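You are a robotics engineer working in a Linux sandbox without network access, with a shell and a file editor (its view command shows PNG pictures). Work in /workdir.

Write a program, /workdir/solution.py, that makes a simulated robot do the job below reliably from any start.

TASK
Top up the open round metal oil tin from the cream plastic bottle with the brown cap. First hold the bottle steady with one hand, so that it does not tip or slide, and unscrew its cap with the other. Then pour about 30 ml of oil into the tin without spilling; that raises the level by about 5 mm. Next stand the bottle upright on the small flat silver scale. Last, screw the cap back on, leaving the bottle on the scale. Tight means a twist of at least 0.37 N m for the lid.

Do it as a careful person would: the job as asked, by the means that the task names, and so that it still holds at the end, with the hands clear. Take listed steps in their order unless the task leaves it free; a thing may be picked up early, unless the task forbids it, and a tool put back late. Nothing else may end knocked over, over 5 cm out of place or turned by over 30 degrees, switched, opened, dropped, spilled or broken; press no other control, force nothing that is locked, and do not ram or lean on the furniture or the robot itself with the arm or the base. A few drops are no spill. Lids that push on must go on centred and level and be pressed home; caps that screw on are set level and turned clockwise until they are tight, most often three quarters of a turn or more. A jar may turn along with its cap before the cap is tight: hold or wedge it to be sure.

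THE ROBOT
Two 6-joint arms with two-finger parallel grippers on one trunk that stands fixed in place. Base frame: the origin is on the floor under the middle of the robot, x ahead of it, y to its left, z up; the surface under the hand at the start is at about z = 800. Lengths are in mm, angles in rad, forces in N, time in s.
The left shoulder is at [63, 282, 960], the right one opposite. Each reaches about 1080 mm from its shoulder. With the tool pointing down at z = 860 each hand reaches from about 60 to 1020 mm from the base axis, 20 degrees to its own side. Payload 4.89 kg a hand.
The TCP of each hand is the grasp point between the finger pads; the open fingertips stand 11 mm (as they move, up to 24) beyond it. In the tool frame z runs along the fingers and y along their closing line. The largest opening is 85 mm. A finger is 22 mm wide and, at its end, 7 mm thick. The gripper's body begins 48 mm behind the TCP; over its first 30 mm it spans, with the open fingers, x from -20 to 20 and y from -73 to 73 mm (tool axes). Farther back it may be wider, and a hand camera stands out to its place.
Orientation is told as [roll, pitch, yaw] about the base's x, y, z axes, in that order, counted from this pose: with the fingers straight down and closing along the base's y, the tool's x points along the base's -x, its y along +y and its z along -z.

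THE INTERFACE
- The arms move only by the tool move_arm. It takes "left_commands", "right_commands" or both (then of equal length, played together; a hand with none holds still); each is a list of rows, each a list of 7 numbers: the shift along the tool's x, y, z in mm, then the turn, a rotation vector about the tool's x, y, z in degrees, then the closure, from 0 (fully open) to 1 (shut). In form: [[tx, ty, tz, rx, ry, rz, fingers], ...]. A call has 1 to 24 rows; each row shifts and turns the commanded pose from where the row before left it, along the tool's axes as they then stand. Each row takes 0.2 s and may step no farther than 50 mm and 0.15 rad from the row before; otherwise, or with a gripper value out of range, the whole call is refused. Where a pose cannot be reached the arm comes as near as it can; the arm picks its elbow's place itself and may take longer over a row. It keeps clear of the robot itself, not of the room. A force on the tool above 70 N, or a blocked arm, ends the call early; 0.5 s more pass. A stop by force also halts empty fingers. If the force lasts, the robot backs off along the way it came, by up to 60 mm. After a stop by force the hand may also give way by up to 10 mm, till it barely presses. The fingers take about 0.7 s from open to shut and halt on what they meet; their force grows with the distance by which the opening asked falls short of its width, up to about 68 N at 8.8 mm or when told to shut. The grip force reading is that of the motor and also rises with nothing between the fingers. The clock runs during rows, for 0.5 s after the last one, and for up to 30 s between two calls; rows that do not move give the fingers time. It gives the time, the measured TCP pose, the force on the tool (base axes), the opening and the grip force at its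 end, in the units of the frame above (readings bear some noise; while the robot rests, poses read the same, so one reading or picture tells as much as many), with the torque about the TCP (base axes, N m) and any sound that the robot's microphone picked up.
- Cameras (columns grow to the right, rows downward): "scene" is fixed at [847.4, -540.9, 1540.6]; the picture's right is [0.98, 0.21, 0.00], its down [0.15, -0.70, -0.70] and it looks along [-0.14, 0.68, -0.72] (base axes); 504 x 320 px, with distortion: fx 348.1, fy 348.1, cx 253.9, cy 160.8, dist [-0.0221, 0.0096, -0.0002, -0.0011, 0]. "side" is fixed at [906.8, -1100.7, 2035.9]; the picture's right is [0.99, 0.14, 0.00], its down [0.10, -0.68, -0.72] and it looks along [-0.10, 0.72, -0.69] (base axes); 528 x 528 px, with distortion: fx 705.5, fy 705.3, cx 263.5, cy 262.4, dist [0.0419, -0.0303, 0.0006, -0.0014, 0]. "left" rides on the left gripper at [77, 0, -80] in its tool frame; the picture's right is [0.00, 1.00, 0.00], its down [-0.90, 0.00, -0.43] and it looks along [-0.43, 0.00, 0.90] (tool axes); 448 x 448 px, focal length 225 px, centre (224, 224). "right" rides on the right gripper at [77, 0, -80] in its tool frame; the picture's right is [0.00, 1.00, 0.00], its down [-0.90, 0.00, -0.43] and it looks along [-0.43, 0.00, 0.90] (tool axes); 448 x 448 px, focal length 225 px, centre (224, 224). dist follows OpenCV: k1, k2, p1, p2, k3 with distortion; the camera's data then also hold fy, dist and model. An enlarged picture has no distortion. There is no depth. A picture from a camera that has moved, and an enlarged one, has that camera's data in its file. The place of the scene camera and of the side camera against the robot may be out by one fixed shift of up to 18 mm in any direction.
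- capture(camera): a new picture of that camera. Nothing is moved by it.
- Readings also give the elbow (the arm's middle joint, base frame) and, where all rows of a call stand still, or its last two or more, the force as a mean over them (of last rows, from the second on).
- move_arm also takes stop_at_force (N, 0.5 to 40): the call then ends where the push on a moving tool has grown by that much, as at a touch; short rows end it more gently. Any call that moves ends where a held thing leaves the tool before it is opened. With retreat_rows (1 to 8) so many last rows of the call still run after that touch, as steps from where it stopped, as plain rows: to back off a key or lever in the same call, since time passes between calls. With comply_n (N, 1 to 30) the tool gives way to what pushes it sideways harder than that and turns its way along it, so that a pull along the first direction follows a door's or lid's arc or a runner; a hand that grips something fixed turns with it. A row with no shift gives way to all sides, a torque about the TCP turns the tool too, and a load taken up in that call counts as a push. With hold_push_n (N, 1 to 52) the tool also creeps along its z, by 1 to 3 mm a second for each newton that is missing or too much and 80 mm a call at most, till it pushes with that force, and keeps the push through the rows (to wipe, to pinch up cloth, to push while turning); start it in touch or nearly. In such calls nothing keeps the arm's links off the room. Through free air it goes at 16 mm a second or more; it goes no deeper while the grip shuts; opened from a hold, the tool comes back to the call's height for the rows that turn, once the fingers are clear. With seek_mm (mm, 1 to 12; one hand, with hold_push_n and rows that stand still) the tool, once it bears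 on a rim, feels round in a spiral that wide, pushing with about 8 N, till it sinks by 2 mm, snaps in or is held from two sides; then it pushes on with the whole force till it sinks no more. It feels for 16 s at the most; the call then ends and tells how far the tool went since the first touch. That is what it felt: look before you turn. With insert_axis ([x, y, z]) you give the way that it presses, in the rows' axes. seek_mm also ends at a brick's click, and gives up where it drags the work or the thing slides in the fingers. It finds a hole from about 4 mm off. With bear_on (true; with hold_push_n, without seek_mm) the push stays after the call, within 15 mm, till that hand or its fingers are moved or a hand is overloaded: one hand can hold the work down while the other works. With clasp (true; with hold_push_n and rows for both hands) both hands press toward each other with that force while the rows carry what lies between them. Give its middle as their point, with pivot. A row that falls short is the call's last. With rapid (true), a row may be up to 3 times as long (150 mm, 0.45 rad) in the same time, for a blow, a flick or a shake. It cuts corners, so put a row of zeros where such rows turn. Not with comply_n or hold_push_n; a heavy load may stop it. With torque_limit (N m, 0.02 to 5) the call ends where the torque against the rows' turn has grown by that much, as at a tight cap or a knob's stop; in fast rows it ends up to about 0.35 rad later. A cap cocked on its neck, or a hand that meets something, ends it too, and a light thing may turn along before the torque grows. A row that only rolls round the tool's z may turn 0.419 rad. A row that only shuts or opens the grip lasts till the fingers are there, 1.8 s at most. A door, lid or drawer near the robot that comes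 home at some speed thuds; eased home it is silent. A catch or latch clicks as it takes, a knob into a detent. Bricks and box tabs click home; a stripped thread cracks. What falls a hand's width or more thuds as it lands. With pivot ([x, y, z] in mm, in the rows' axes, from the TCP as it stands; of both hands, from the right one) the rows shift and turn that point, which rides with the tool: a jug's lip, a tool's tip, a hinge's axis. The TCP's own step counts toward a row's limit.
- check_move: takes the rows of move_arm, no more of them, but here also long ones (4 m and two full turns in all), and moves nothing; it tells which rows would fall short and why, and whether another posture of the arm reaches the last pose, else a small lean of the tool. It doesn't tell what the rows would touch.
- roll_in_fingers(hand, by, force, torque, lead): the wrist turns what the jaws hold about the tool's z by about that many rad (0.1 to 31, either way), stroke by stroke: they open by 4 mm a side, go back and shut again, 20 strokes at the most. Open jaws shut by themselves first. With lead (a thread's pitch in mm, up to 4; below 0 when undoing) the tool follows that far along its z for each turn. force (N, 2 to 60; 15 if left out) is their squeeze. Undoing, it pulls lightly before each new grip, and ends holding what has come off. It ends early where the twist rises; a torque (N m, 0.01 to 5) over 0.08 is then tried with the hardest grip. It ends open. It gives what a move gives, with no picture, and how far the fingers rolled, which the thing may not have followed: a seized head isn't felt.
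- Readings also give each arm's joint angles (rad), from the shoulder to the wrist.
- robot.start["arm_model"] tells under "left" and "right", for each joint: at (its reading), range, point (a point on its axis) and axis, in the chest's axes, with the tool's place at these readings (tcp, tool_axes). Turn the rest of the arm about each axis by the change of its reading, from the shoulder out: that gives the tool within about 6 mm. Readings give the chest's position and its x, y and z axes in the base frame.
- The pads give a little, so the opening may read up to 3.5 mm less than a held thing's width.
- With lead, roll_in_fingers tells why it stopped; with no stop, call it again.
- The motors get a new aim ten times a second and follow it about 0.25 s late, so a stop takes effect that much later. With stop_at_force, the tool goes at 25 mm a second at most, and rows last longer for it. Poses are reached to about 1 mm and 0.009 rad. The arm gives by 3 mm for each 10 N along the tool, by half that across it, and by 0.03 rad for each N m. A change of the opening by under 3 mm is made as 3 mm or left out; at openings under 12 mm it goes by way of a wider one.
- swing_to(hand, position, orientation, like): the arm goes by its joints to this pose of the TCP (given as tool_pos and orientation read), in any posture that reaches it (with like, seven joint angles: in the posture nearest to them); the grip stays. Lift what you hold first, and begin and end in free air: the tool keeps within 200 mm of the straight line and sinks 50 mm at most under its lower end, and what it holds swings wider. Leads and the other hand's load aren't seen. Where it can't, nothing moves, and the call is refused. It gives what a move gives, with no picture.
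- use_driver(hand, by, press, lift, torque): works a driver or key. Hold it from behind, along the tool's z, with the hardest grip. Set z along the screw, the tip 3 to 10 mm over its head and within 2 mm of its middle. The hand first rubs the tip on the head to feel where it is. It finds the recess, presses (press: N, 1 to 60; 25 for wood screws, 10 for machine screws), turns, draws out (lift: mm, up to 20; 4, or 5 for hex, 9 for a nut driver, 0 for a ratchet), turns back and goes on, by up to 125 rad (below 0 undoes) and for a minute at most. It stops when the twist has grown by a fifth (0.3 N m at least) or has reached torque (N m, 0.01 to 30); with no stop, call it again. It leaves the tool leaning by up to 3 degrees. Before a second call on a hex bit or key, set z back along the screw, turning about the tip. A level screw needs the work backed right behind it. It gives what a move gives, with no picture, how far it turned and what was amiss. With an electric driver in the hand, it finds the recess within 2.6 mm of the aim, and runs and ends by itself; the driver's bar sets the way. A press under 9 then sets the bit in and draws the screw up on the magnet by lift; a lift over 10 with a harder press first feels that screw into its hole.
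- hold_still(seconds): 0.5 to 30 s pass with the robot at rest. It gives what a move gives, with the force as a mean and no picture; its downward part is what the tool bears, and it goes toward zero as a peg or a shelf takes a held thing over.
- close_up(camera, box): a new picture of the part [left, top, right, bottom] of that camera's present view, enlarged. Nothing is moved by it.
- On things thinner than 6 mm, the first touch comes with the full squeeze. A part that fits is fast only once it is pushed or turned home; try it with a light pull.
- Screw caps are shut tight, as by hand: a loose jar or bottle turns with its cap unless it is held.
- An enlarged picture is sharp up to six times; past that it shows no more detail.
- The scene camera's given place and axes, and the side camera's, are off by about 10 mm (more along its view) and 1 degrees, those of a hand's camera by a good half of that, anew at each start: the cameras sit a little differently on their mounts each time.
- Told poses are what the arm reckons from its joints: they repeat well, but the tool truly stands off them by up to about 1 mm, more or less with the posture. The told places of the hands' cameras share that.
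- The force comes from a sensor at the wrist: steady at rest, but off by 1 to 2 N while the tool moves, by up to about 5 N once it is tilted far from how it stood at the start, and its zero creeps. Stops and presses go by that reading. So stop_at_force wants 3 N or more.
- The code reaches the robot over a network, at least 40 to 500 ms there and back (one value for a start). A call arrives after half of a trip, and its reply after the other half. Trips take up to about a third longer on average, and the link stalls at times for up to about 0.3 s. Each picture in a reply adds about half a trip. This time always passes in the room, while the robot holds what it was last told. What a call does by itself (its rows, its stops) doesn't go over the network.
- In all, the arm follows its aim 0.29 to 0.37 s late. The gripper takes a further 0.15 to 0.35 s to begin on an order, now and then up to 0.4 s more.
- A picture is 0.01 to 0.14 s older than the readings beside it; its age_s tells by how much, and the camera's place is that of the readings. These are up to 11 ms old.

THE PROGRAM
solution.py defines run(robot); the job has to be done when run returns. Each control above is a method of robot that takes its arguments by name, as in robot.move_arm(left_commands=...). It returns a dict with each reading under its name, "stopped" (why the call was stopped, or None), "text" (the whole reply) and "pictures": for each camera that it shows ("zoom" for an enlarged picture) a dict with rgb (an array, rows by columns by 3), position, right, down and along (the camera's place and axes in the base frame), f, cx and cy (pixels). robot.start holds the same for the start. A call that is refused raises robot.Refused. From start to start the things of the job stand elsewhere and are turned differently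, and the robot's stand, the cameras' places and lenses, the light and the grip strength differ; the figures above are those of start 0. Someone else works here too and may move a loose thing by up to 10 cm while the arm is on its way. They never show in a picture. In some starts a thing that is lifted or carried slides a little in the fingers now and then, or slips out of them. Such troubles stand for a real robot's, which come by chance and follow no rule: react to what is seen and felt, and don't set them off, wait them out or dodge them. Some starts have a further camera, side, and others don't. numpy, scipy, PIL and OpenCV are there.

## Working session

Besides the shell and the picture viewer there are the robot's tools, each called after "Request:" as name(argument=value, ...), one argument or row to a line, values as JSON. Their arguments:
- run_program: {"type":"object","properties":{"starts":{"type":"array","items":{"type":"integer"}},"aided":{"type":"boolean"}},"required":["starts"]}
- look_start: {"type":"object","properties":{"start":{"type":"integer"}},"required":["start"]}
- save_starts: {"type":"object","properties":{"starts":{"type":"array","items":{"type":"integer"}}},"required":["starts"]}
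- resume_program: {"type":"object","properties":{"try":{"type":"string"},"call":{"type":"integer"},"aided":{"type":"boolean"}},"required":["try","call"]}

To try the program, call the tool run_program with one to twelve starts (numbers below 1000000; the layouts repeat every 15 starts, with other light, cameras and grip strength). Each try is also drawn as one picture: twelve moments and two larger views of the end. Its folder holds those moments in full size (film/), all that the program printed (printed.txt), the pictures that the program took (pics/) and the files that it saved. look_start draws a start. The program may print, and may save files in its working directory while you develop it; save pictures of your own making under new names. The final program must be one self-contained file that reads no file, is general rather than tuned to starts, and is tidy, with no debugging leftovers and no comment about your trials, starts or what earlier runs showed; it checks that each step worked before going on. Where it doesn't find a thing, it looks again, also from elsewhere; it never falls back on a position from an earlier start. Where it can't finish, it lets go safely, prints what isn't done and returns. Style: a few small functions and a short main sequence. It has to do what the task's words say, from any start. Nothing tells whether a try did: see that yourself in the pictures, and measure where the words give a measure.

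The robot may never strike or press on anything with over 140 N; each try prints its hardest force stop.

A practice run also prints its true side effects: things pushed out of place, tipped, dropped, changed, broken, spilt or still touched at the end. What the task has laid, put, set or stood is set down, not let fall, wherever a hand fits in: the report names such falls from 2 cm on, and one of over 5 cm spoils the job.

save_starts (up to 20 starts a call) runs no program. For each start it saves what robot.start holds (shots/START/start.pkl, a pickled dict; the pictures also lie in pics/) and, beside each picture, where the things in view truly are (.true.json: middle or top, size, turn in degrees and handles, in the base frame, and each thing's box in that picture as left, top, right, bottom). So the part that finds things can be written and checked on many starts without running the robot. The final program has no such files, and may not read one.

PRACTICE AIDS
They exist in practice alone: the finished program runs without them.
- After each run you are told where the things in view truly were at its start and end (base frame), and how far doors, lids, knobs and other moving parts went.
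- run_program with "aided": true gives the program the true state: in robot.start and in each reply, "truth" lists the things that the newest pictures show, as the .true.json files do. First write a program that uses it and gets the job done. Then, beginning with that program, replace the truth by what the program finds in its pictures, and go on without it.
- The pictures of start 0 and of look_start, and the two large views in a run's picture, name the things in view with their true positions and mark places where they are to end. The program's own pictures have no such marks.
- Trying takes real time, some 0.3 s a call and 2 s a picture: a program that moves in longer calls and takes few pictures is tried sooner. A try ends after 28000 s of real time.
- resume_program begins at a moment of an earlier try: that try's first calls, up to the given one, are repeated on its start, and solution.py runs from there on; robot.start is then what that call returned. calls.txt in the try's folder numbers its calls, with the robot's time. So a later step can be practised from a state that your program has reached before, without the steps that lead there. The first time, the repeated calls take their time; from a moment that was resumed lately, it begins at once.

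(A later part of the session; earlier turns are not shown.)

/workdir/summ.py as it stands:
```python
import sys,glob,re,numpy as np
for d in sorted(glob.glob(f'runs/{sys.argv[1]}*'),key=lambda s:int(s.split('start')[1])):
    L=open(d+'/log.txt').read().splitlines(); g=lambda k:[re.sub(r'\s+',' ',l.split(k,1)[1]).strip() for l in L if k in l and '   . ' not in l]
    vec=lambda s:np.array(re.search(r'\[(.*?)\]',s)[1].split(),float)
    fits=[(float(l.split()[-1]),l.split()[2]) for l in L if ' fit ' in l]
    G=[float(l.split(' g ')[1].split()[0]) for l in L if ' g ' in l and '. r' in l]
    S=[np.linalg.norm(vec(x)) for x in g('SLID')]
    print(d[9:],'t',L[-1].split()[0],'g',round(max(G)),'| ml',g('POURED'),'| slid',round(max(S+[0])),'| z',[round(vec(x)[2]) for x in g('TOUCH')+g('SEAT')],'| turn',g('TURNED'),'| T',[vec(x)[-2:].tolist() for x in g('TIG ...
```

Request:
run_program(
  starts=[55,56,57,58,59,60,61,62,63,64,65,66],
)

```text
start 55: the program ran to its end; ended at 294 s after 280 calls; force stops 0; side effects: none; picture: runs/033_start55/film.png
truly, at the start (base frame, mm): bottle of rust guard oil middle [824.0, 36.0, 879.0], turned -154.0 degrees; open oil tin middle [855.0, 179.0, 820.0], turned -23.0 degrees; small parts scale pan top [953.0, -100.0, 818.0], turned -90.0 degrees; steel parts tray middle [550.0, 145.0, 817.0], turned -90.0 degrees; cleaning sponge middle [640.0, -180.0, 816.0]; lid middle [824.0, 36.0, 953.0], turned -154.0 degrees; round boring tool bit middle [527.0, -15.0, 806.0], turned -90.0 degrees
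truly, at the end (base frame, mm): bottle of rust guard oil middle [948.0, -94.0, 897.0], turned -164.0 degrees; open oil tin middle [855.0, 179.0, 820.0], turned -23.0 degrees; small parts scale pan top [953.0, -100.0, 818.0], turned -90.0 degrees; lid middle [948.0, -94.0, 972.0], turned -141.0 degrees; small parts scale tare button middle [849.0, -155.0, 819.0], slid to -0.0 (shut 0.0, open 2.0); small parts scale middle [935.0, -100.0, 809.0], turned -90.0 degrees; spanner middle [793.0, -120.0, 804.0], turned -89.0 degrees; cleaning sponge middle [640.0, -180.0, 816.0]; round boring tool bit middle [617.0, -15.0, 806.0], turned -90.0 degrees; oiling brush middle [600.0, -500.0, 808.0], turned -90.0 degrees; nozzle of the short torch neck middle [810.0, -483.0, 809.0], turned -148.0 degrees; round boring tool bit middle [527.0, -15.0, 806.0], turned -90.0 degrees; nozzle of the long torch neck middle [796.0, -510.0, 809.0], turned -128.0 degrees; steel parts tray middle [550.0, 145.0, 817.0], turned -90.0 degrees; short torch neck middle [843.0, -501.0, 809.0], turned -148.0 degrees; feed bracket with lead screw middle [1024.0, -396.0, 845.0], turned 10.0 degrees
truly, parts that move: small parts scale tare button slides from 0 (shut) to 2 (open) mm: -0 at the start, -0 to -0 on the way, -0 at the end; bearing ring of the feed bracket turns from 0 (shut) to 360 (open) degrees: 0 at the start, 0 to 0 on the way, 0 at the end; lead screw turns from 0 (shut) to -24840 (open) degrees: -0 at the start, -0 to -0 on the way, -0 at the end; wing nut of the short-handled threaded sleeve turns from -1440 (shut) to 7743 (open) degrees: -0.3 at the start, -0.3 to -0.3 on the way, -0.3 at the end

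start 56: the program ran to its end; ended at 389 s after 279 calls; force stops 0; side effects: none; picture: runs/033_start56/film.png
truly, at the start (base frame, mm): bottle of rust guard oil middle [756.0, 87.0, 879.0], turned 138.0 degrees; open oil tin middle [751.0, 218.0, 820.0], turned 108.0 degrees; small parts scale pan top [853.0, -100.0, 818.0], turned -90.0 degrees; cleaning sponge middle [540.0, -180.0, 816.0]; round boring tool bit middle [517.0, -15.0, 806.0], turned -90.0 degrees; spanner middle [693.0, -120.0, 804.0], turned -89.0 degrees; round boring tool bit middle [427.0, -15.0, 806.0], turned -90.0 degrees; small parts scale tare button middle [749.0, -155.0, 819.0], slid to -0.0 (shut 0.0, open 2.0); steel parts tray middle [450.0, 145.0, 817.0], turned -90.0 degrees; lid middle [756.0, 87.0, 953.0], turned 138.0 degrees; small parts scale middle [835.0, -100.0, 809.0], turned -90.0 degrees; oiling brush middle [500.0, -500.0, 808.0], turned -90.0 degrees
truly, at the end (base frame, mm): bottle of rust guard oil middle [852.0, -101.0, 897.0], turned 131.0 degrees; open oil tin middle [751.0, 218.0, 820.0], turned 108.0 degrees; small parts scale pan top [853.0, -100.0, 818.0], turned -90.0 degrees; lid middle [853.0, -101.0, 972.0], turned 168.0 degrees; small parts scale middle [835.0, -100.0, 809.0], turned -90.0 degrees; small parts scale tare button middle [749.0, -155.0, 819.0], slid to -0.0 (shut 0.0, open 2.0); spanner middle [693.0, -120.0, 804.0], turned -89.0 degrees; cleaning sponge middle [540.0, -180.0, 816.0]; round boring tool bit middle [517.0, -15.0, 806.0], turned -90.0 degrees; nozzle of the short torch neck middle [710.0, -483.0, 809.0], turned -148.0 degrees; nozzle of the long torch neck middle [696.0, -510.0, 809.0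], turned -128.0 degrees; short torch neck middle [743.0, -501.0, 809.0], turned -148.0 degrees; oiling brush middle [500.0, -500.0, 808.0], turned -90.0 degrees; feed bracket with lead screw middle [924.0, -396.0, 845.0], turned 10.0 degrees; bag of torch necks and nozzles middle [764.0, -511.0, 805.0]; round boring tool bit middle [427.0, -15.0, 806.0], turned -90.0 degrees
truly, parts that move: small parts scale tare button slides from 0 (shut) to 2 (open) mm: -0 at the start, -0 to -0 on the way, -0 at the end; bearing ring of the feed bracket turns from 0 (shut) to 360 (open) degrees: 0 at the start, 0 to 0 on the way, 0 at the end; lead screw turns from 0 (shut) to -24840 (open) degrees: -0 at the start, -0 to -0 on the way, -0 at the end; wing nut of the short-handled threaded sleeve turns from -1440 (shut) to 7743 (open) degrees: -0.3 at the start, -0.3 to -0.3 on the way, -0.3 at the end

start 57: the program ran to its end; ended at 287 s after 277 calls; force stops 0; side effects: none; picture: runs/033_start57/film.png
truly, at the start (base frame, mm): bottle of rust guard oil middle [766.0, 200.0, 879.0], turned -103.0 degrees; open oil tin middle [875.0, 115.0, 820.0], turned -11.0 degrees; small parts scale pan top [903.0, -50.0, 818.0], turned -90.0 degrees; lid middle [766.0, 200.0, 953.0], turned -103.0 degrees; cleaning sponge middle [590.0, -130.0, 816.0]; round boring tool bit middle [477.0, 35.0, 806.0], turned -90.0 degrees; round boring tool bit middle [567.0, 35.0, 806.0], turned -90.0 degrees; steel parts tray middle [500.0, 195.0, 817.0], turned -90.0 degrees; spanner middle [743.0, -70.0, 804.0], turned -89.0 degrees
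truly, at the end (base frame, mm): bottle of rust guard oil middle [896.0, -46.0, 897.0], turned -115.0 degrees; open oil tin middle [875.0, 115.0, 820.0], turned -11.0 degrees; small parts scale pan top [903.0, -50.0, 818.0], turned -90.0 degrees; lid middle [896.0, -46.0, 972.0], turned -76.0 degrees; small parts scale tare button middle [799.0, -105.0, 819.0], slid to -0.0 (shut 0.0, open 2.0); small parts scale middle [885.0, -50.0, 809.0], turned -90.0 degrees; spanner middle [743.0, -70.0, 804.0], turned -89.0 degrees; cleaning sponge middle [590.0, -130.0, 816.0]; round boring tool bit middle [567.0, 35.0, 806.0], turned -90.0 degrees; oiling brush middle [550.0, -450.0, 808.0], turned -90.0 degrees; short torch neck middle [793.0, -451.0, 809.0], turned -148.0 degrees; bag of torch necks and nozzles middle [814.0, -461.0, 805.0]; long torch neck middle [794.0, -477.0, 809.0], turned -128.0 degrees; round boring tool bit middle [477.0, 35.0, 806.0], turned -90.0 degrees; elbow torch neck middle [861.0, -462.0, 810.0], turned 90.0 degrees; steel parts tray middle [500.0, 195.0, 817.0], turned -90.0 degrees
truly, parts that move: small parts scale tare button slides from 0 (shut) to 2 (open) mm: -0 at the start, -0 to -0 on the way, -0 at the end; lead screw turns from 0 (shut) to -24840 (open) degrees: -0 at the start, -0 to -0 on the way, -0 at the end; bearing ring of the feed bracket turns from 0 (shut) to 360 (open) degrees: 0 at the start, 0 to 0 on the way, 0 at the end; wing nut of the short-handled threaded sleeve turns from -1440 (shut) to 7743 (open) degrees: -0.3 at the start, -0.3 to -0.3 on the way, -0.3 at the end; left link of the drive unit turns from 0 (shut) to 100 (open) degrees: -0 at the start, -0 to -0 on the way, -0 at the end

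start 58: the program ran to its end; ended at 290 s after 267 calls; force stops 0; side effects: none; picture: runs/033_start58/film.png
truly, at the start (base frame, mm): bottle of rust guard oil middle [754.0, 145.0, 879.0], turned -68.0 degrees; open oil tin middle [950.0, 159.0, 820.0], turned -72.0 degrees; small parts scale pan top [903.0, -100.0, 818.0], turned -90.0 degrees; lid middle [754.0, 145.0, 953.0], turned -68.0 degrees; cleaning sponge middle [590.0, -180.0, 816.0]; round boring tool bit middle [567.0, -15.0, 806.0], turned -90.0 degrees; round boring tool bit middle [477.0, -15.0, 806.0], turned -90.0 degrees; spanner middle [743.0, -120.0, 804.0], turned -89.0 degrees; steel parts tray middle [500.0, 145.0, 817.0], turned -90.0 degrees; small parts scale tare button middle [799.0, -155.0, 819.0], slid to -0.0 (shut 0.0, open 2.0)
truly, at the end (base frame, mm): bottle of rust guard oil middle [894.0, -95.0, 897.0], turned -78.0 degrees; open oil tin middle [950.0, 159.0, 820.0], turned -72.0 degrees; small parts scale pan top [903.0, -100.0, 818.0], turned -90.0 degrees; lid middle [894.0, -95.0, 972.0], turned -40.0 degrees; small parts scale tare button middle [799.0, -155.0, 819.0], slid to -0.0 (shut 0.0, open 2.0); small parts scale middle [885.0, -100.0, 809.0], turned -90.0 degrees; spanner middle [743.0, -120.0, 804.0], turned -89.0 degrees; cleaning sponge middle [590.0, -180.0, 816.0]; round boring tool bit middle [567.0, -15.0, 806.0], turned -90.0 degrees; nozzle of the short torch neck middle [760.0, -482.0, 809.0], turned -148.0 degrees; oiling brush middle [550.0, -500.0, 808.0], turned -90.0 degrees; round boring tool bit middle [477.0, -15.0, 806.0], turned -90.0 degrees; short torch neck middle [793.0, -501.0, 809.0], turned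 -148.0 degrees; steel parts tray middle [500.0, 145.0, 817.0], turned -90.0 degrees; bag of torch necks and nozzles middle [814.0, -511.0, 805.0]; long torch neck middle [794.0, -527.0, 809.0], turned -128.0 degrees
truly, parts that move: small parts scale tare button slides from 0 (shut) to 2 (open) mm: -0 at the start, -0 to -0 on the way, -0 at the end; lead screw turns from 0 (shut) to -24840 (open) degrees: -0 at the start, -0 to -0 on the way, -0 at the end; bearing ring of the feed bracket turns from 0 (shut) to 360 (open) degrees: 0 at the start, 0 to 0 on the way, 0 at the end; wing nut of the short-handled threaded sleeve turns from -1440 (shut) to 7743 (open) degrees: -0.3 at the start, -0.3 to -0.3 on the way, -0.3 at the end; left link of the drive unit turns from 0 (shut) to 100 (open) degrees: -0 at the start, -0 to -0 on the way, -0 at the end

start 59: the program ran to its end; ended at 298 s after 274 calls; force stops 0; side effects: none; picture: runs/033_start59/film.png
truly, at the start (base frame, mm): bottle of rust guard oil middle [694.0, 245.0, 879.0], turned -138.0 degrees; open oil tin middle [844.0, 190.0, 820.0], turned 69.0 degrees; small parts scale pan top [853.0, -100.0, 818.0], turned -90.0 degrees; lid middle [694.0, 245.0, 953.0], turned -138.0 degrees; cleaning sponge middle [540.0, -180.0, 816.0]; round boring tool bit middle [517.0, -15.0, 806.0], turned -90.0 degrees; spanner middle [693.0, -120.0, 804.0], turned -89.0 degrees; round boring tool bit middle [427.0, -15.0, 806.0], turned -90.0 degrees; small parts scale tare button middle [749.0, -155.0, 819.0], slid to -0.0 (shut 0.0, open 2.0); steel parts tray middle [450.0, 145.0, 817.0], turned -90.0 degrees; small parts scale middle [835.0, -100.0, 809.0], turned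 -90.0 degrees
truly, at the end (base frame, mm): bottle of rust guard oil middle [844.0, -97.0, 897.0], turned -158.0 degrees; open oil tin middle [844.0, 190.0, 820.0], turned 69.0 degrees; small parts scale pan top [853.0, -100.0, 818.0], turned -90.0 degrees; lid middle [844.0, -97.0, 972.0], turned -119.0 degrees; small parts scale middle [835.0, -100.0, 809.0], turned -90.0 degrees; small parts scale tare button middle [749.0, -155.0, 819.0], slid to -0.0 (shut 0.0, open 2.0); spanner middle [693.0, -120.0, 804.0], turned -89.0 degrees; cleaning sponge middle [540.0, -180.0, 816.0]; round boring tool bit middle [517.0, -15.0, 806.0], turned -90.0 degrees; nozzle of the short torch neck middle [710.0, -482.0, 809.0], turned -148.0 degrees; nozzle of the long torch neck middle [696.0, -510.0, 809.0], turned -128.0 degrees; short torch neck middle [743.0, -501.0, 809.0], turned -148.0 degrees; round boring tool bit middle [427.0, -15.0, 806.0], turned -90.0 degrees; oiling brush middle [500.0, -500.0, 808.0], turned -90.0 degrees; feed bracket with lead screw middle [924.0, -396.0, 845.0], turned 10.0 degrees; bag of torch necks and nozzles middle [764.0, -511.0, 805.0]
truly, parts that move: small parts scale tare button slides from 0 (shut) to 2 (open) mm: -0 at the start, -0 to -0 on the way, -0 at the end; bearing ring of the feed bracket turns from 0 (shut) to 360 (open) degrees: 0 at the start, 0 to 0 on the way, 0 at the end; lead screw turns from 0 (shut) to -24840 (open) degrees: -0 at the start, -0 to -0 on the way, -0 at the end; wing nut of the short-handled threaded sleeve turns from -1440 (shut) to 7743 (open) degrees: -0.3 at the start, -0.3 to -0.3 on the way, -0.3 at the end

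start 60: the program ran to its end; ended at 325 s after 263 calls; force stops 0; side effects: none; picture: runs/033_start60/film.png
truly, at the start (base frame, mm): bottle of rust guard oil middle [812.0, 137.0, 879.0], turned 17.0 degrees; open oil tin middle [977.0, 118.0, 820.0], turned 131.0 degrees; small parts scale pan top [953.0, -100.0, 818.0], turned -90.0 degrees; cleaning sponge middle [640.0, -180.0, 816.0]; round boring tool bit middle [527.0, -15.0, 806.0], turned -90.0 degrees; steel parts tray middle [550.0, 145.0, 817.0], turned -90.0 degrees; round boring tool bit middle [617.0, -15.0, 806.0], turned -90.0 degrees; lid middle [812.0, 137.0, 953.0], turned 17.0 degrees; spanner middle [793.0, -120.0, 804.0], turned -89.0 degrees; small parts scale tare button middle [849.0, -155.0, 819.0], slid to -0.0 (shut 0.0, open 2.0); oiling brush middle [600.0, -500.0, 808.0], turned -90.0 degrees
truly, at the end (base frame, mm): bottle of rust guard oil middle [947.0, -96.0, 897.0], turned 14.0 degrees; open oil tin middle [977.0, 118.0, 820.0], turned 131.0 degrees; small parts scale pan top [953.0, -100.0, 818.0], turned -90.0 degrees; lid middle [947.0, -96.0, 972.0], turned 30.0 degrees; small parts scale tare button middle [849.0, -155.0, 819.0], slid to -0.0 (shut 0.0, open 2.0); small parts scale middle [935.0, -100.0, 809.0], turned -90.0 degrees; spanner middle [793.0, -120.0, 804.0], turned -89.0 degrees; cleaning sponge middle [640.0, -180.0, 816.0]; round boring tool bit middle [617.0, -15.0, 806.0], turned -90.0 degrees; oiling brush middle [600.0, -500.0, 808.0], turned -90.0 degrees; nozzle of the short torch neck middle [810.0, -483.0, 809.0], turned -148.0 degrees; round boring tool bit middle [527.0, -15.0, 806.0], turned -90.0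 degrees; nozzle of the long torch neck middle [796.0, -510.0, 809.0], turned -128.0 degrees; steel parts tray middle [550.0, 145.0, 817.0], turned -90.0 degrees; short torch neck middle [843.0, -501.0, 809.0], turned -148.0 degrees; feed bracket with lead screw middle [1024.0, -396.0, 845.0], turned 10.0 degrees
truly, parts that move: small parts scale tare button slides from 0 (shut) to 2 (open) mm: -0 at the start, -0 to -0 on the way, -0 at the end; bearing ring of the feed bracket turns from 0 (shut) to 360 (open) degrees: 0 at the start, 0 to 0 on the way, 0 at the end; lead screw turns from 0 (shut) to -24840 (open) degrees: -0 at the start, -0 to -0 on the way, -0 at the end; wing nut of the short-handled threaded sleeve turns from -1440 (shut) to 7743 (open) degrees: -0.3 at the start, -0.3 to -0.3 on the way, -0.3 at the end

start 61: the program ran to its end; ended at 334 s after 263 calls; force stops 0; side effects: none; picture: runs/033_start61/film.png
truly, at the start (base frame, mm): bottle of rust guard oil middle [767.0, 81.0, 879.0], turned 151.0 degrees; open oil tin middle [954.0, 126.0, 820.0], turned -102.0 degrees; small parts scale pan top [903.0, -100.0, 818.0], turned -90.0 degrees; cleaning sponge middle [590.0, -180.0, 816.0]; steel parts tray middle [500.0, 145.0, 817.0], turned -90.0 degrees; lid middle [767.0, 81.0, 953.0], turned 151.0 degrees; round boring tool bit middle [567.0, -15.0, 806.0], turned -90.0 degrees; round boring tool bit middle [477.0, -15.0, 806.0], turned -90.0 degrees; spanner middle [743.0, -120.0, 804.0], turned -89.0 degrees; small parts scale tare button middle [799.0, -155.0, 819.0], slid to -0.0 (shut 0.0, open 2.0)
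truly, at the end (base frame, mm): bottle of rust guard oil middle [897.0, -97.0, 897.0], turned 144.0 degrees; open oil tin middle [954.0, 126.0, 820.0], turned -102.0 degrees; small parts scale pan top [903.0, -100.0, 818.0], turned -90.0 degrees; lid middle [897.0, -97.0, 972.0], turned -177.0 degrees; small parts scale tare button middle [799.0, -155.0, 819.0], slid to -0.0 (shut 0.0, open 2.0); small parts scale middle [885.0, -100.0, 809.0], turned -90.0 degrees; spanner middle [743.0, -120.0, 804.0], turned -89.0 degrees; cleaning sponge middle [590.0, -180.0, 816.0]; round boring tool bit middle [567.0, -15.0, 806.0], turned -90.0 degrees; nozzle of the short torch neck middle [760.0, -483.0, 809.0], turned -148.0 degrees; oiling brush middle [550.0, -500.0, 808.0], turned -90.0 degrees; nozzle of the long torch neck middle [746.0, -510.0, 809.0], turned -128.0 degrees; round boring tool bit middle [477.0, -15.0, 806.0], turned -90.0 degrees; short torch neck middle [793.0, -501.0, 809.0], turned -148.0 degrees; bag of torch necks and nozzles middle [814.0, -511.0, 805.0]; steel parts tray middle [500.0, 145.0, 817.0], turned -90.0 degrees
truly, parts that move: small parts scale tare button slides from 0 (shut) to 2 (open) mm: -0 at the start, -0 to -0 on the way, -0 at the end; bearing ring of the feed bracket turns from 0 (shut) to 360 (open) degrees: 0 at the start, 0 to 0 on the way, 0 at the end; lead screw turns from 0 (shut) to -24840 (open) degrees: -0 at the start, -0 to -0 on the way, -0 at the end; wing nut of the short-handled threaded sleeve turns from -1440 (shut) to 7743 (open) degrees: -0.3 at the start, -0.3 to -0.3 on the way, -0.3 at the end

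start 62: the program ran to its end; ended at 378 s after 273 calls; force stops 0; side effects: none; picture: runs/033_start62/film.png
truly, at the start (base frame, mm): bottle of rust guard oil middle [753.0, 194.0, 879.0], turned 131.0 degrees; open oil tin middle [870.0, 76.0, 820.0], turned 76.0 degrees; small parts scale pan top [903.0, -100.0, 818.0], turned -90.0 degrees; lid middle [753.0, 194.0, 953.0], turned 131.0 degrees; cleaning sponge middle [590.0, -180.0, 816.0]; round boring tool bit middle [567.0, -15.0, 806.0], turned -90.0 degrees; round boring tool bit middle [477.0, -15.0, 806.0], turned -90.0 degrees; spanner middle [743.0, -120.0, 804.0], turned -89.0 degrees; small parts scale tare button middle [799.0, -155.0, 819.0], slid to -0.0 (shut 0.0, open 2.0); steel parts tray middle [500.0, 145.0, 817.0], turned -90.0 degrees; small parts scale middle [885.0, -100.0, 809.0], turned -90.0 degrees
truly, at the end (base frame, mm): bottle of rust guard oil middle [896.0, -95.0, 897.0], turned 117.0 degrees; open oil tin middle [870.0, 76.0, 820.0], turned 76.0 degrees; small parts scale pan top [903.0, -100.0, 818.0], turned -90.0 degrees; lid middle [896.0, -95.0, 972.0], turned 152.0 degrees; small parts scale middle [885.0, -100.0, 809.0], turned -90.0 degrees; small parts scale tare button middle [799.0, -155.0, 819.0], slid to -0.0 (shut 0.0, open 2.0); spanner middle [743.0, -120.0, 804.0], turned -89.0 degrees; cleaning sponge middle [590.0, -180.0, 816.0]; round boring tool bit middle [567.0, -15.0, 806.0], turned -90.0 degrees; nozzle of the short torch neck middle [760.0, -483.0, 809.0], turned -148.0 degrees; oiling brush middle [550.0, -500.0, 808.0], turned -90.0 degrees; nozzle of the long torch neck middle [746.0, -510.0, 809.0],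 turned -128.0 degrees; round boring tool bit middle [477.0, -15.0, 806.0], turned -90.0 degrees; short torch neck middle [793.0, -501.0, 809.0], turned -148.0 degrees; steel parts tray middle [500.0, 145.0, 817.0], turned -90.0 degrees; bag of torch necks and nozzles middle [814.0, -511.0, 805.0]
truly, parts that move: small parts scale tare button slides from 0 (shut) to 2 (open) mm: -0 at the start, -0 to -0 on the way, -0 at the end; bearing ring of the feed bracket turns from 0 (shut) to 360 (open) degrees: 0 at the start, 0 to 0 on the way, 0 at the end; lead screw turns from 0 (shut) to -24840 (open) degrees: -0 at the start, -0 to -0 on the way, -0 at the end; wing nut of the short-handled threaded sleeve turns from -1440 (shut) to 7743 (open) degrees: -0.3 at the start, -0.3 to -0.3 on the way, -0.3 at the end

start 63: the program ran to its end; ended at 382 s after 277 calls; force stops 0; side effects: none; picture: runs/033_start63/film.png
truly, at the start (base frame, mm): bottle of rust guard oil middle [620.0, -144.0, 879.0], turned 25.0 degrees; open oil tin middle [810.0, 184.0, 820.0], turned 55.0 degrees; small parts scale pan top [903.0, -150.0, 818.0], turned -90.0 degrees; lid middle [620.0, -144.0, 953.0], turned 25.0 degrees; steel parts tray middle [500.0, 95.0, 817.0], turned -90.0 degrees; cleaning sponge middle [590.0, -230.0, 816.0]; round boring tool bit middle [567.0, -65.0, 806.0], turned -90.0 degrees; round boring tool bit middle [477.0, -65.0, 806.0], turned -90.0 degrees; spanner middle [743.0, -170.0, 804.0], turned -89.0 degrees
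truly, at the end (base frame, mm): bottle of rust guard oil middle [896.0, -147.0, 897.0], turned 40.0 degrees; open oil tin middle [810.0, 184.0, 820.0], turned 55.0 degrees; small parts scale pan top [903.0, -150.0, 818.0], turned -90.0 degrees; lid middle [896.0, -147.0, 972.0], turned 71.0 degrees; small parts scale middle [885.0, -150.0, 809.0], turned -90.0 degrees; small parts scale tare button middle [799.0, -205.0, 819.0], slid to -0.0 (shut 0.0, open 2.0); spanner middle [743.0, -170.0, 804.0], turned -89.0 degrees; cleaning sponge middle [590.0, -230.0, 816.0]; round boring tool bit middle [567.0, -65.0, 806.0], turned -90.0 degrees; round boring tool bit middle [477.0, -65.0, 806.0], turned -90.0 degrees; nozzle of the short torch neck middle [760.0, -533.0, 809.0], turned -148.0 degrees; oiling brush middle [550.0, -550.0, 808.0], turned -90.0 degrees; nozzle of the long torch neck middle [746.0, -560.0, 809.0], turned -128.0 degrees; steel parts tray middle [500.0, 95.0, 817.0], turned -90.0 degrees; short torch neck middle [793.0, -551.0, 809.0], turned -148.0 degrees; feed bracket with lead screw middle [974.0, -446.0, 845.0], turned 10.0 degrees
truly, parts that move: small parts scale tare button slides from 0 (shut) to 2 (open) mm: -0 at the start, -0 to -0 on the way, -0 at the end; bearing ring of the feed bracket turns from 0 (shut) to 360 (open) degrees: 0 at the start, 0 to 0 on the way, 0 at the end; lead screw turns from 0 (shut) to -24840 (open) degrees: -0 at the start, -0 to -0 on the way, -0 at the end; wing nut of the short-handled threaded sleeve turns from -1440 (shut) to 7743 (open) degrees: -0.3 at the start, -0.3 to -0.3 on the way, -0.3 at the end

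start 64: the program ran to its end; ended at 307 s after 278 calls; force stops 0; side effects: none; picture: runs/033_start64/film.png
truly, at the start (base frame, mm): bottle of rust guard oil middle [809.0, 127.0, 879.0], turned 141.0 degrees; open oil tin middle [813.0, 241.0, 820.0], turned 85.0 degrees; small parts scale pan top [903.0, -100.0, 818.0], turned -90.0 degrees; steel parts tray middle [500.0, 145.0, 817.0], turned -90.0 degrees; cleaning sponge middle [590.0, -180.0, 816.0]; lid middle [809.0, 127.0, 953.0], turned 141.0 degrees; round boring tool bit middle [567.0, -15.0, 806.0], turned -90.0 degrees; round boring tool bit middle [477.0, -15.0, 806.0], turned -90.0 degrees; spanner middle [743.0, -120.0, 804.0], turned -89.0 degrees
truly, at the end (base frame, mm): bottle of rust guard oil middle [898.0, -95.0, 897.0], turned 131.0 degrees; open oil tin middle [813.0, 241.0, 820.0], turned 85.0 degrees; small parts scale pan top [903.0, -100.0, 818.0], turned -90.0 degrees; lid middle [898.0, -95.0, 972.0], turned 170.0 degrees; small parts scale middle [885.0, -100.0, 809.0], turned -90.0 degrees; small parts scale tare button middle [799.0, -155.0, 819.0], slid to -0.0 (shut 0.0, open 2.0); spanner middle [743.0, -120.0, 804.0], turned -89.0 degrees; cleaning sponge middle [590.0, -180.0, 816.0]; round boring tool bit middle [567.0, -15.0, 806.0], turned -90.0 degrees; nozzle of the short torch neck middle [760.0, -483.0, 809.0], turned -148.0 degrees; oiling brush middle [550.0, -500.0, 808.0], turned -90.0 degrees; nozzle of the long torch neck middle [746.0, -510.0, 809.0], turned -128.0 degrees; round boring tool bit middle [477.0, -15.0, 806.0], turned -90.0 degrees; short torch neck middle [793.0, -501.0, 809.0], turned -148.0 degrees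; bag of torch necks and nozzles middle [814.0, -511.0, 805.0]; steel parts tray middle [500.0, 145.0, 817.0], turned -90.0 degrees
truly, parts that move: small parts scale tare button slides from 0 (shut) to 2 (open) mm: -0 at the start, -0 to -0 on the way, -0 at the end; bearing ring of the feed bracket turns from 0 (shut) to 360 (open) degrees: 0 at the start, 0 to 0 on the way, 0 at the end; lead screw turns from 0 (shut) to -24840 (open) degrees: -0 at the start, -0 to -0 on the way, -0 at the end; wing nut of the short-handled threaded sleeve turns from -1440 (shut) to 7743 (open) degrees: -0.3 at the start, -0.3 to -0.3 on the way, -0.3 at the end

start 65: the program ran to its end; ended at 307 s after 292 calls; force stops 0; side effects: none; picture: runs/033_start65/film.png
truly, at the start (base frame, mm): bottle of rust guard oil middle [789.0, 53.0, 879.0], turned -107.0 degrees; open oil tin middle [942.0, 131.0, 820.0], turned 132.0 degrees; small parts scale pan top [953.0, -100.0, 818.0], turned -90.0 degrees; steel parts tray middle [550.0, 145.0, 817.0], turned -90.0 degrees; cleaning sponge middle [640.0, -180.0, 816.0]; lid middle [789.0, 53.0, 953.0], turned -107.0 degrees; round boring tool bit middle [527.0, -15.0, 806.0], turned -90.0 degrees; round boring tool bit middle [617.0, -15.0, 806.0], turned -90.0 degrees; oiling brush middle [600.0, -500.0, 808.0], turned -90.0 degrees; spanner middle [793.0, -120.0, 804.0], turned -89.0 degrees; small parts scale tare button middle [849.0, -155.0, 819.0], slid to -0.0 (shut 0.0, open 2.0)
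truly, at the end (base frame, mm): bottle of rust guard oil middle [950.0, -98.0, 897.0], turned -106.0 degrees; open oil tin middle [942.0, 131.0, 820.0], turned 132.0 degrees; small parts scale pan top [953.0, -100.0, 818.0], turned -90.0 degrees; lid middle [950.0, -98.0, 972.0], turned -92.0 degrees; small parts scale tare button middle [849.0, -155.0, 819.0], slid to -0.0 (shut 0.0, open 2.0); small parts scale middle [935.0, -100.0, 809.0], turned -90.0 degrees; spanner middle [793.0, -120.0, 804.0], turned -89.0 degrees; cleaning sponge middle [640.0, -180.0, 816.0]; round boring tool bit middle [617.0, -15.0, 806.0], turned -90.0 degrees; oiling brush middle [600.0, -500.0, 808.0], turned -90.0 degrees; nozzle of the short torch neck middle [810.0, -483.0, 809.0], turned -148.0 degrees; round boring tool bit middle [527.0, -15.0, 806.0], turned -90.0 degrees; nozzle of the long torch neck middle [796.0, -510.0, 809.0], turned -128.0 degrees; steel parts tray middle [550.0, 145.0, 817.0], turned -90.0 degrees; short torch neck middle [843.0, -501.0, 809.0], turned -148.0 degrees; feed bracket with lead screw middle [1024.0, -396.0, 845.0], turned 10.0 degrees
truly, parts that move: small parts scale tare button slides from 0 (shut) to 2 (open) mm: -0 at the start, -0 to -0 on the way, -0 at the end; bearing ring of the feed bracket turns from 0 (shut) to 360 (open) degrees: 0 at the start, 0 to 0 on the way, 0 at the end; lead screw turns from 0 (shut) to -24840 (open) degrees: -0 at the start, -0 to -0 on the way, -0 at the end; wing nut of the short-handled threaded sleeve turns from -1440 (shut) to 7743 (open) degrees: -0.3 at the start, -0.3 to -0.3 on the way, -0.3 at the end
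In pour_oil: the bottle slid in the fingers.

start 66: the program ran to its end; ended at 288 s after 278 calls; force stops 0; side effects: none; picture: runs/033_start66/film.png
truly, at the start (base frame, mm): bottle of rust guard oil middle [797.0, 58.0, 879.0], turned -106.0 degrees; open oil tin middle [805.0, 163.0, 820.0], turned -19.0 degrees; small parts scale pan top [853.0, -100.0, 818.0], turned -90.0 degrees; cleaning sponge middle [540.0, -180.0, 816.0]; round boring tool bit middle [517.0, -15.0, 806.0], turned -90.0 degrees; spanner middle [693.0, -120.0, 804.0], turned -89.0 degrees; steel parts tray middle [450.0, 145.0, 817.0], turned -90.0 degrees; round boring tool bit middle [427.0, -15.0, 806.0], turned -90.0 degrees; small parts scale tare button middle [749.0, -155.0, 819.0], slid to -0.0 (shut 0.0, open 2.0); lid middle [797.0, 58.0, 953.0], turned -106.0 degrees
truly, at the end (base frame, mm): bottle of rust guard oil middle [846.0, -96.0, 897.0], turned -110.0 degrees; open oil tin middle [805.0, 163.0, 820.0], turned -19.0 degrees; small parts scale pan top [853.0, -100.0, 818.0], turned -90.0 degrees; lid middle [846.0, -96.0, 972.0], turned -77.0 degrees; small parts scale middle [835.0, -100.0, 809.0], turned -90.0 degrees; small parts scale tare button middle [749.0, -155.0, 819.0], slid to -0.0 (shut 0.0, open 2.0); spanner middle [693.0, -120.0, 804.0], turned -89.0 degrees; cleaning sponge middle [540.0, -180.0, 816.0]; round boring tool bit middle [517.0, -15.0, 806.0], turned -90.0 degrees; nozzle of the short torch neck middle [710.0, -483.0, 809.0], turned -148.0 degrees; nozzle of the long torch neck middle [696.0, -510.0, 809.0], turned -128.0 degrees; short torch neck middle [743.0, -501.0, 809.0], turned -148.0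 degrees; round boring tool bit middle [427.0, -15.0, 806.0], turned -90.0 degrees; oiling brush middle [500.0, -500.0, 808.0], turned -90.0 degrees; feed bracket with lead screw middle [924.0, -396.0, 845.0], turned 10.0 degrees; bag of torch necks and nozzles middle [764.0, -511.0, 805.0]
truly, parts that move: small parts scale tare button slides from 0 (shut) to 2 (open) mm: -0 at the start, -0 to -0 on the way, -0 at the end; bearing ring of the feed bracket turns from 0 (shut) to 360 (open) degrees: 0 at the start, 0 to 0 on the way, 0 at the end; lead screw turns from 0 (shut) to -24840 (open) degrees: -0 at the start, -0 to -0 on the way, -0 at the end; wing nut of the short-handled threaded sleeve turns from -1440 (shut) to 7743 (open) degrees: -0.3 at the start, -0.3 to -0.3 on the way, -0.3 at the end
```

```bash
cd /workdir && python summ.py 033 | cut -c1-260; grep -v "   \. " runs/033_start65/log.txt | grep "SLID\|AGAIN\|==" | cut -c1-80 | head -30 | tr '\n' '|'; grep "TIGHT" runs/033_start{55,60,65,57}/log.txt
```

```text
start55 t 293.8 g 74 | ml ['28.7 89'] | slid 2 | z [4, 5] | turn ['255'] | T [[0.57, 0.6]] | low []  
start56 t 387.4 g 71 | ml ['30.2 95'] | slid 13 | z [14, 4] | turn ['253'] | T [[0.52, 0.59]] | low [(0.5, '11'), (0.12, '13')]  
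start57 t 286.5 g 72 | ml ['29.8 93'] | slid 2 | z [4, 4] | turn ['252'] | T [[0.5, 0.57]] | low []  
start58 t 289.4 g 82 | ml ['30.2 90'] | slid 2 | z [4, 4] | turn ['257'] | T [[0.56, 0.63]] | low []  
start59 t 297.9 g 69 | ml ['28.8 89'] | slid 1 | z [5, 5] | turn ['258'] | T [[0.52, 0.59]] | low [(0.35, '1'), (0.0, '2'), (0.07, '3')]  
start60 t 324.0 g 79 | ml ['27.8 89'] | slid 2 | z [5, 5] | turn ['254'] | T [[0.58, 0.65]] | low []  
start61 t 333.0 g 67 | ml ['30.9 90'] | slid 1 | z [5, 5] | turn ['252'] | T [[0.53, 0.6]] | low []  
start62 t 376.4 g 85 | ml ['30.5 93'] | slid 2 | z [3, 3] | turn ['254'] | T [[0.53, 0.59]] | low []  
start63 t 380.4 g 61 | ml ['29.6 93'] | slid 2 | z [14, 4] | turn ['256'] | T [[0.57, 0.63]] | low []  
start64 t 306.7 g 61 | ml ['30.5 93'] | slid 2 | z [5, 5] | turn ['253'] | T [[0.48, 0.51]] | low []  
start65 t 307.1 g 66 | ml ['29.3 91'] | slid 32 | z [12, 3] | turn ['255'] | T [[0.52, 0.53]] | low [(0.14, '10')]  ['the bottle slid in the fingers']
start66 t 288.2 g 66 | ml ['29.2 92'] | slid 2 | z [5, 5] | turn ['248'] | T [[0.55, 0.62]] | low []  
  18.2 == hold_bottle|  30.5 == unscrew_cap| 104.2 == pour_oil| 107.0 SLID 0 [-28.77  -0.28  13.88] True| 123.3 AGAIN the bottle slid in the fingers| 126.1 == pour_oil| 128.8 SLID 1 [-0.15 -1.45  0.23] True| 135.9 SLID 0 [-0.32 -0.59  0.87] True| 139.0 SLID 45 [-0.56 -0.82  1.39] True| 140.3 SLID 50 [-0.73 -0.33  0.83] True| 141.5 SLID 55 [-0.62 -0.57  0.8 ] True| 142.9 SLID 60 [-0.29 -0.73  0.8 ] True| 144.2 SLID 65 [-0.39 -0.57  1.22] True| 145.4 SLID 69 [-0.64 -0.06  0.87] True| 146.6 SLID 73 [-0.42 -0.17  1.05] True| 147.8 SLID 76 [-0.72 -0.27  1.22] True| 149.0 SLID 78 [-0.5  -0.27  0.82] True| 150.2 SLID 80 [-0.03 -0.55  0.77] True| 151.4 SLID 82 [-0.77 -0.16  1.42] True| 152.8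 SLID 84 [-0.62  0.15  1.18] True| 154.0 SLID 85 [-1.01 -0.14  1.55] True| 155.2 SLID 86 [-0.57 -0.67  1.41] True| 156.4 SLID 86 [-0.16 -0.05  1.29] True| 157.6 SLID 88 [-0.67  0.17  1.52] True| 179.1 == stand_on_scale| 188.8 SLID 0 [-2.04 -0.83 -2.9 ] True| 206.8 == screw_cap_on| 297.8 == let_go|runs/033_start55/log.txt: 284.4 TIGHT [0.39 0.47 0.44 0.45 0.51 0.57 0.6 ] 0.0
runs/033_start60/log.txt: 314.1 TIGHT [0.4  0.51 0.54 0.58 0.65] 0.02
runs/033_start65/log.txt: 297.8 TIGHT [0.35 0.39 0.5  0.52 0.53] -0.03
runs/033_start57/log.txt: 277.2 TIGHT [0.28 0.38 0.44 0.5  0.57] -0.03
```

View /workdir/runs/033_start65/film.png

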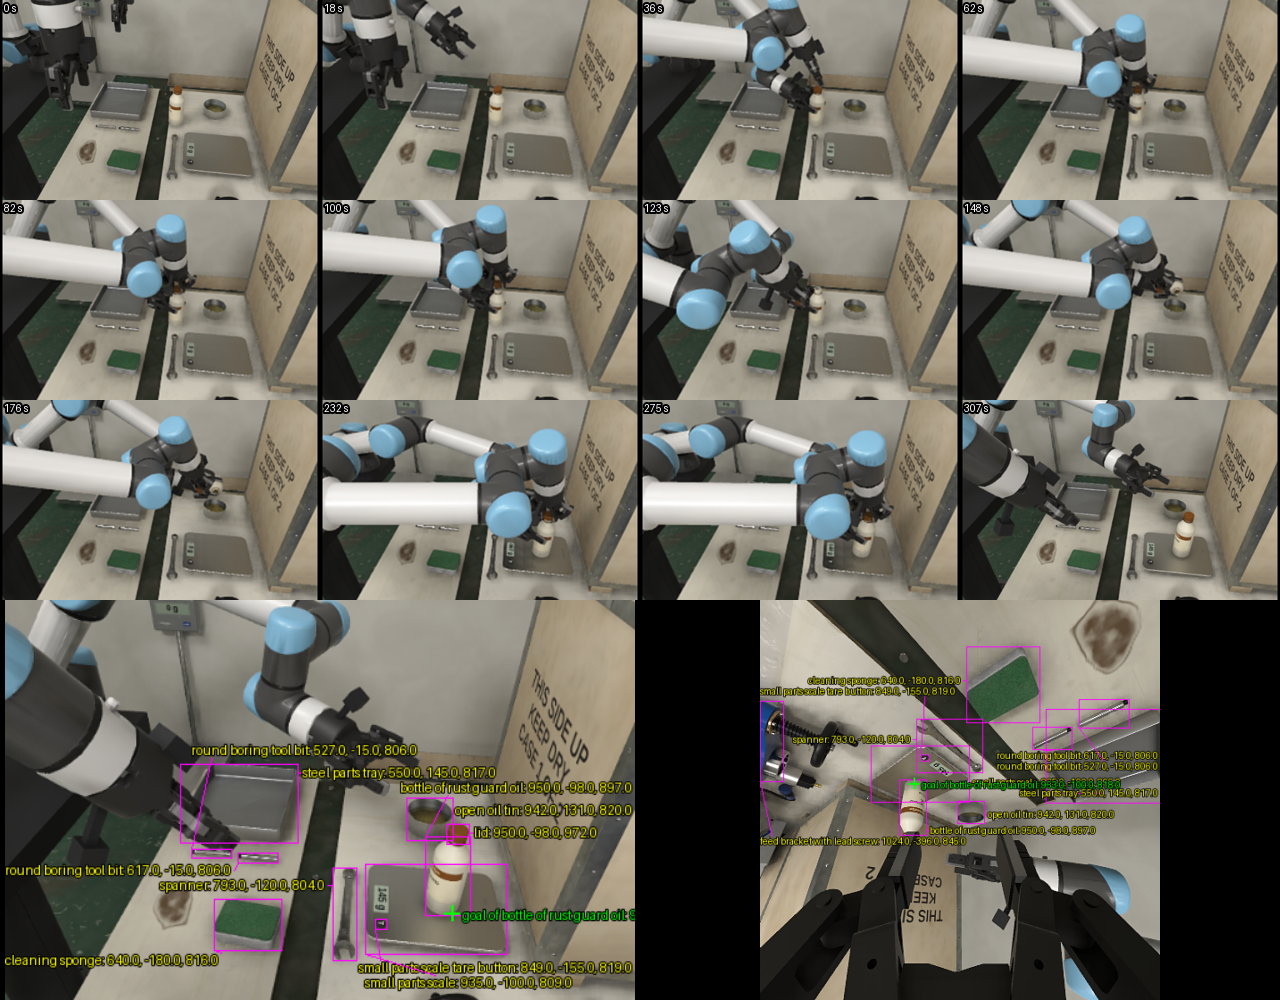

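```bash
cd /workdir && cp src/main.py src/main_v6.py; grep -v "   \. " runs/033_start59/log.txt | head -22 | cut -c1-130; echo; grep -v "   \. " runs/033_start56/log.txt | grep -A9 "== pour" | cut -c1-130; echo; grep -v "   \. " runs/033_start65/log.txt | grep -A6 -m1 "== pour" | cut -c1-130
```

```text
  18.5 left mount [ 6.31 -2.91 -9.34 -0.28  0.03 -0.05] [1.02 1.01 0.97]
  18.5 right mount [ 2.39 -1.21  2.99  1.11 -0.27 -0.83] [1.02 1.03 0.95]
  18.5    spot bottle [690.  242.5 800. ] 0 0.13
  18.5    fit 1 left bottle [693.65 243.96 801.68] d [3.65 1.46 1.68] 0.35
  18.5    spot bottle [680. 215. 800.] 0 0.039
  18.5    fit 2 left bottle [671.78 210.04 818.02] d [-8.22 -4.96 18.02] 0.0
  18.5    spot bottle [700. 250. 800.] 0 0.026
  24.6    spot bottle [680.  212.5 800. ] 0 0.082
  24.6    fit 3 left bottle [659.21 243.63 820.73] d [-20.79  31.13  20.73] 0.07
  24.6    fit 4 right bottle [692.82 255.15 793.13] d [12.82 42.65 -6.87] 0.92
  24.6    spot bottle [690. 240. 800.] 0 0.075
  24.6    fit 5 left bottle [694.66 244.78 797.85] d [ 4.66  4.78 -2.15] 0.93
  24.6    spot tin [840.  187.5 800. ] 0 0.527
  24.6    fit 6 left tin [845.92 190.21 797.61] d [ 5.92  2.71 -2.39] 0.88
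  24.6    spot scale [835.  -97.5 800. ] 0 0.639
  24.6    fit 7 right scale [ 830.22 -100.23  794.73   -0.09] d [-4.78 -2.73 -5.27 -0.09] 0.96
  24.6 == hold_bottle
  28.8    fit 8 left bottle [693.01 245.93 800.97] d [-1.65  1.16  3.13] 0.89
  30.3    fit 9 left bottle [693.72 245.34 799.91] d [ 0.72 -0.6  -1.07] 0.9
  31.6    fit 10 left bottle [693.77 245.13 799.92] d [ 0.05 -0.21  0.01] 0.89
  32.9    fit 11 left bottle [693.98 244.92 799.84] d [ 0.2  -0.2  -0.08] 0.88
  37.4 == unscrew_cap

 138.6 == pour_oil
 142.7    fit 10 left bottle's collar [756.28  85.75 870.  ] d [-0.37 -0.43  0.4 ] 0.95
 142.7 SLID 0 [ 0.37  0.54 -0.22] True
 151.9    spot tin [727.5 182.5 800. ] 0 0.58
 151.9    fit 11 right tin [735.73 195.01 789.62] d [  8.23  12.51 -10.38] 0.5
 151.9    spot tin [750. 215. 800.] 0 0.578
 151.9    fit 12 right tin [750.72 218.75 797.92] d [ 0.72  3.75 -2.08] 0.92
 151.9    fit 13 left bottle's collar [724.52 302.02 877.4 ] d [-21.47   1.82   6.8 ] 0.12
 151.9    fit 14 left bottle's collar [736.27 300.36 861.58] d [-9.75  0.1   2.98] 0.82
 151.9 SLID 0 [-10.18  -0.07  -8.23] True

 104.2 == pour_oil
 107.0    fit 10 left bottle's collar [766.86  76.78 889.05] d [-22.27  23.37  19.45] 0.14
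 107.0    fit 11 left bottle's collar [797.01  49.6  838.8 ] d [  7.9   -3.76 -18.8 ] 0.98
 107.0    fit 12 left bottle's collar [796.96  49.63 838.87] d [ 7.86 -3.68 -6.73] 0.98
 107.0 SLID 0 [-28.77  -0.28  13.88] True
 120.2    fit 13 left bottle's collar [789.57  53.64 800.08] d [ 0.58  0.02 -0.12] 0.95
 123.3 AGAIN the bottle slid in the fingers
```

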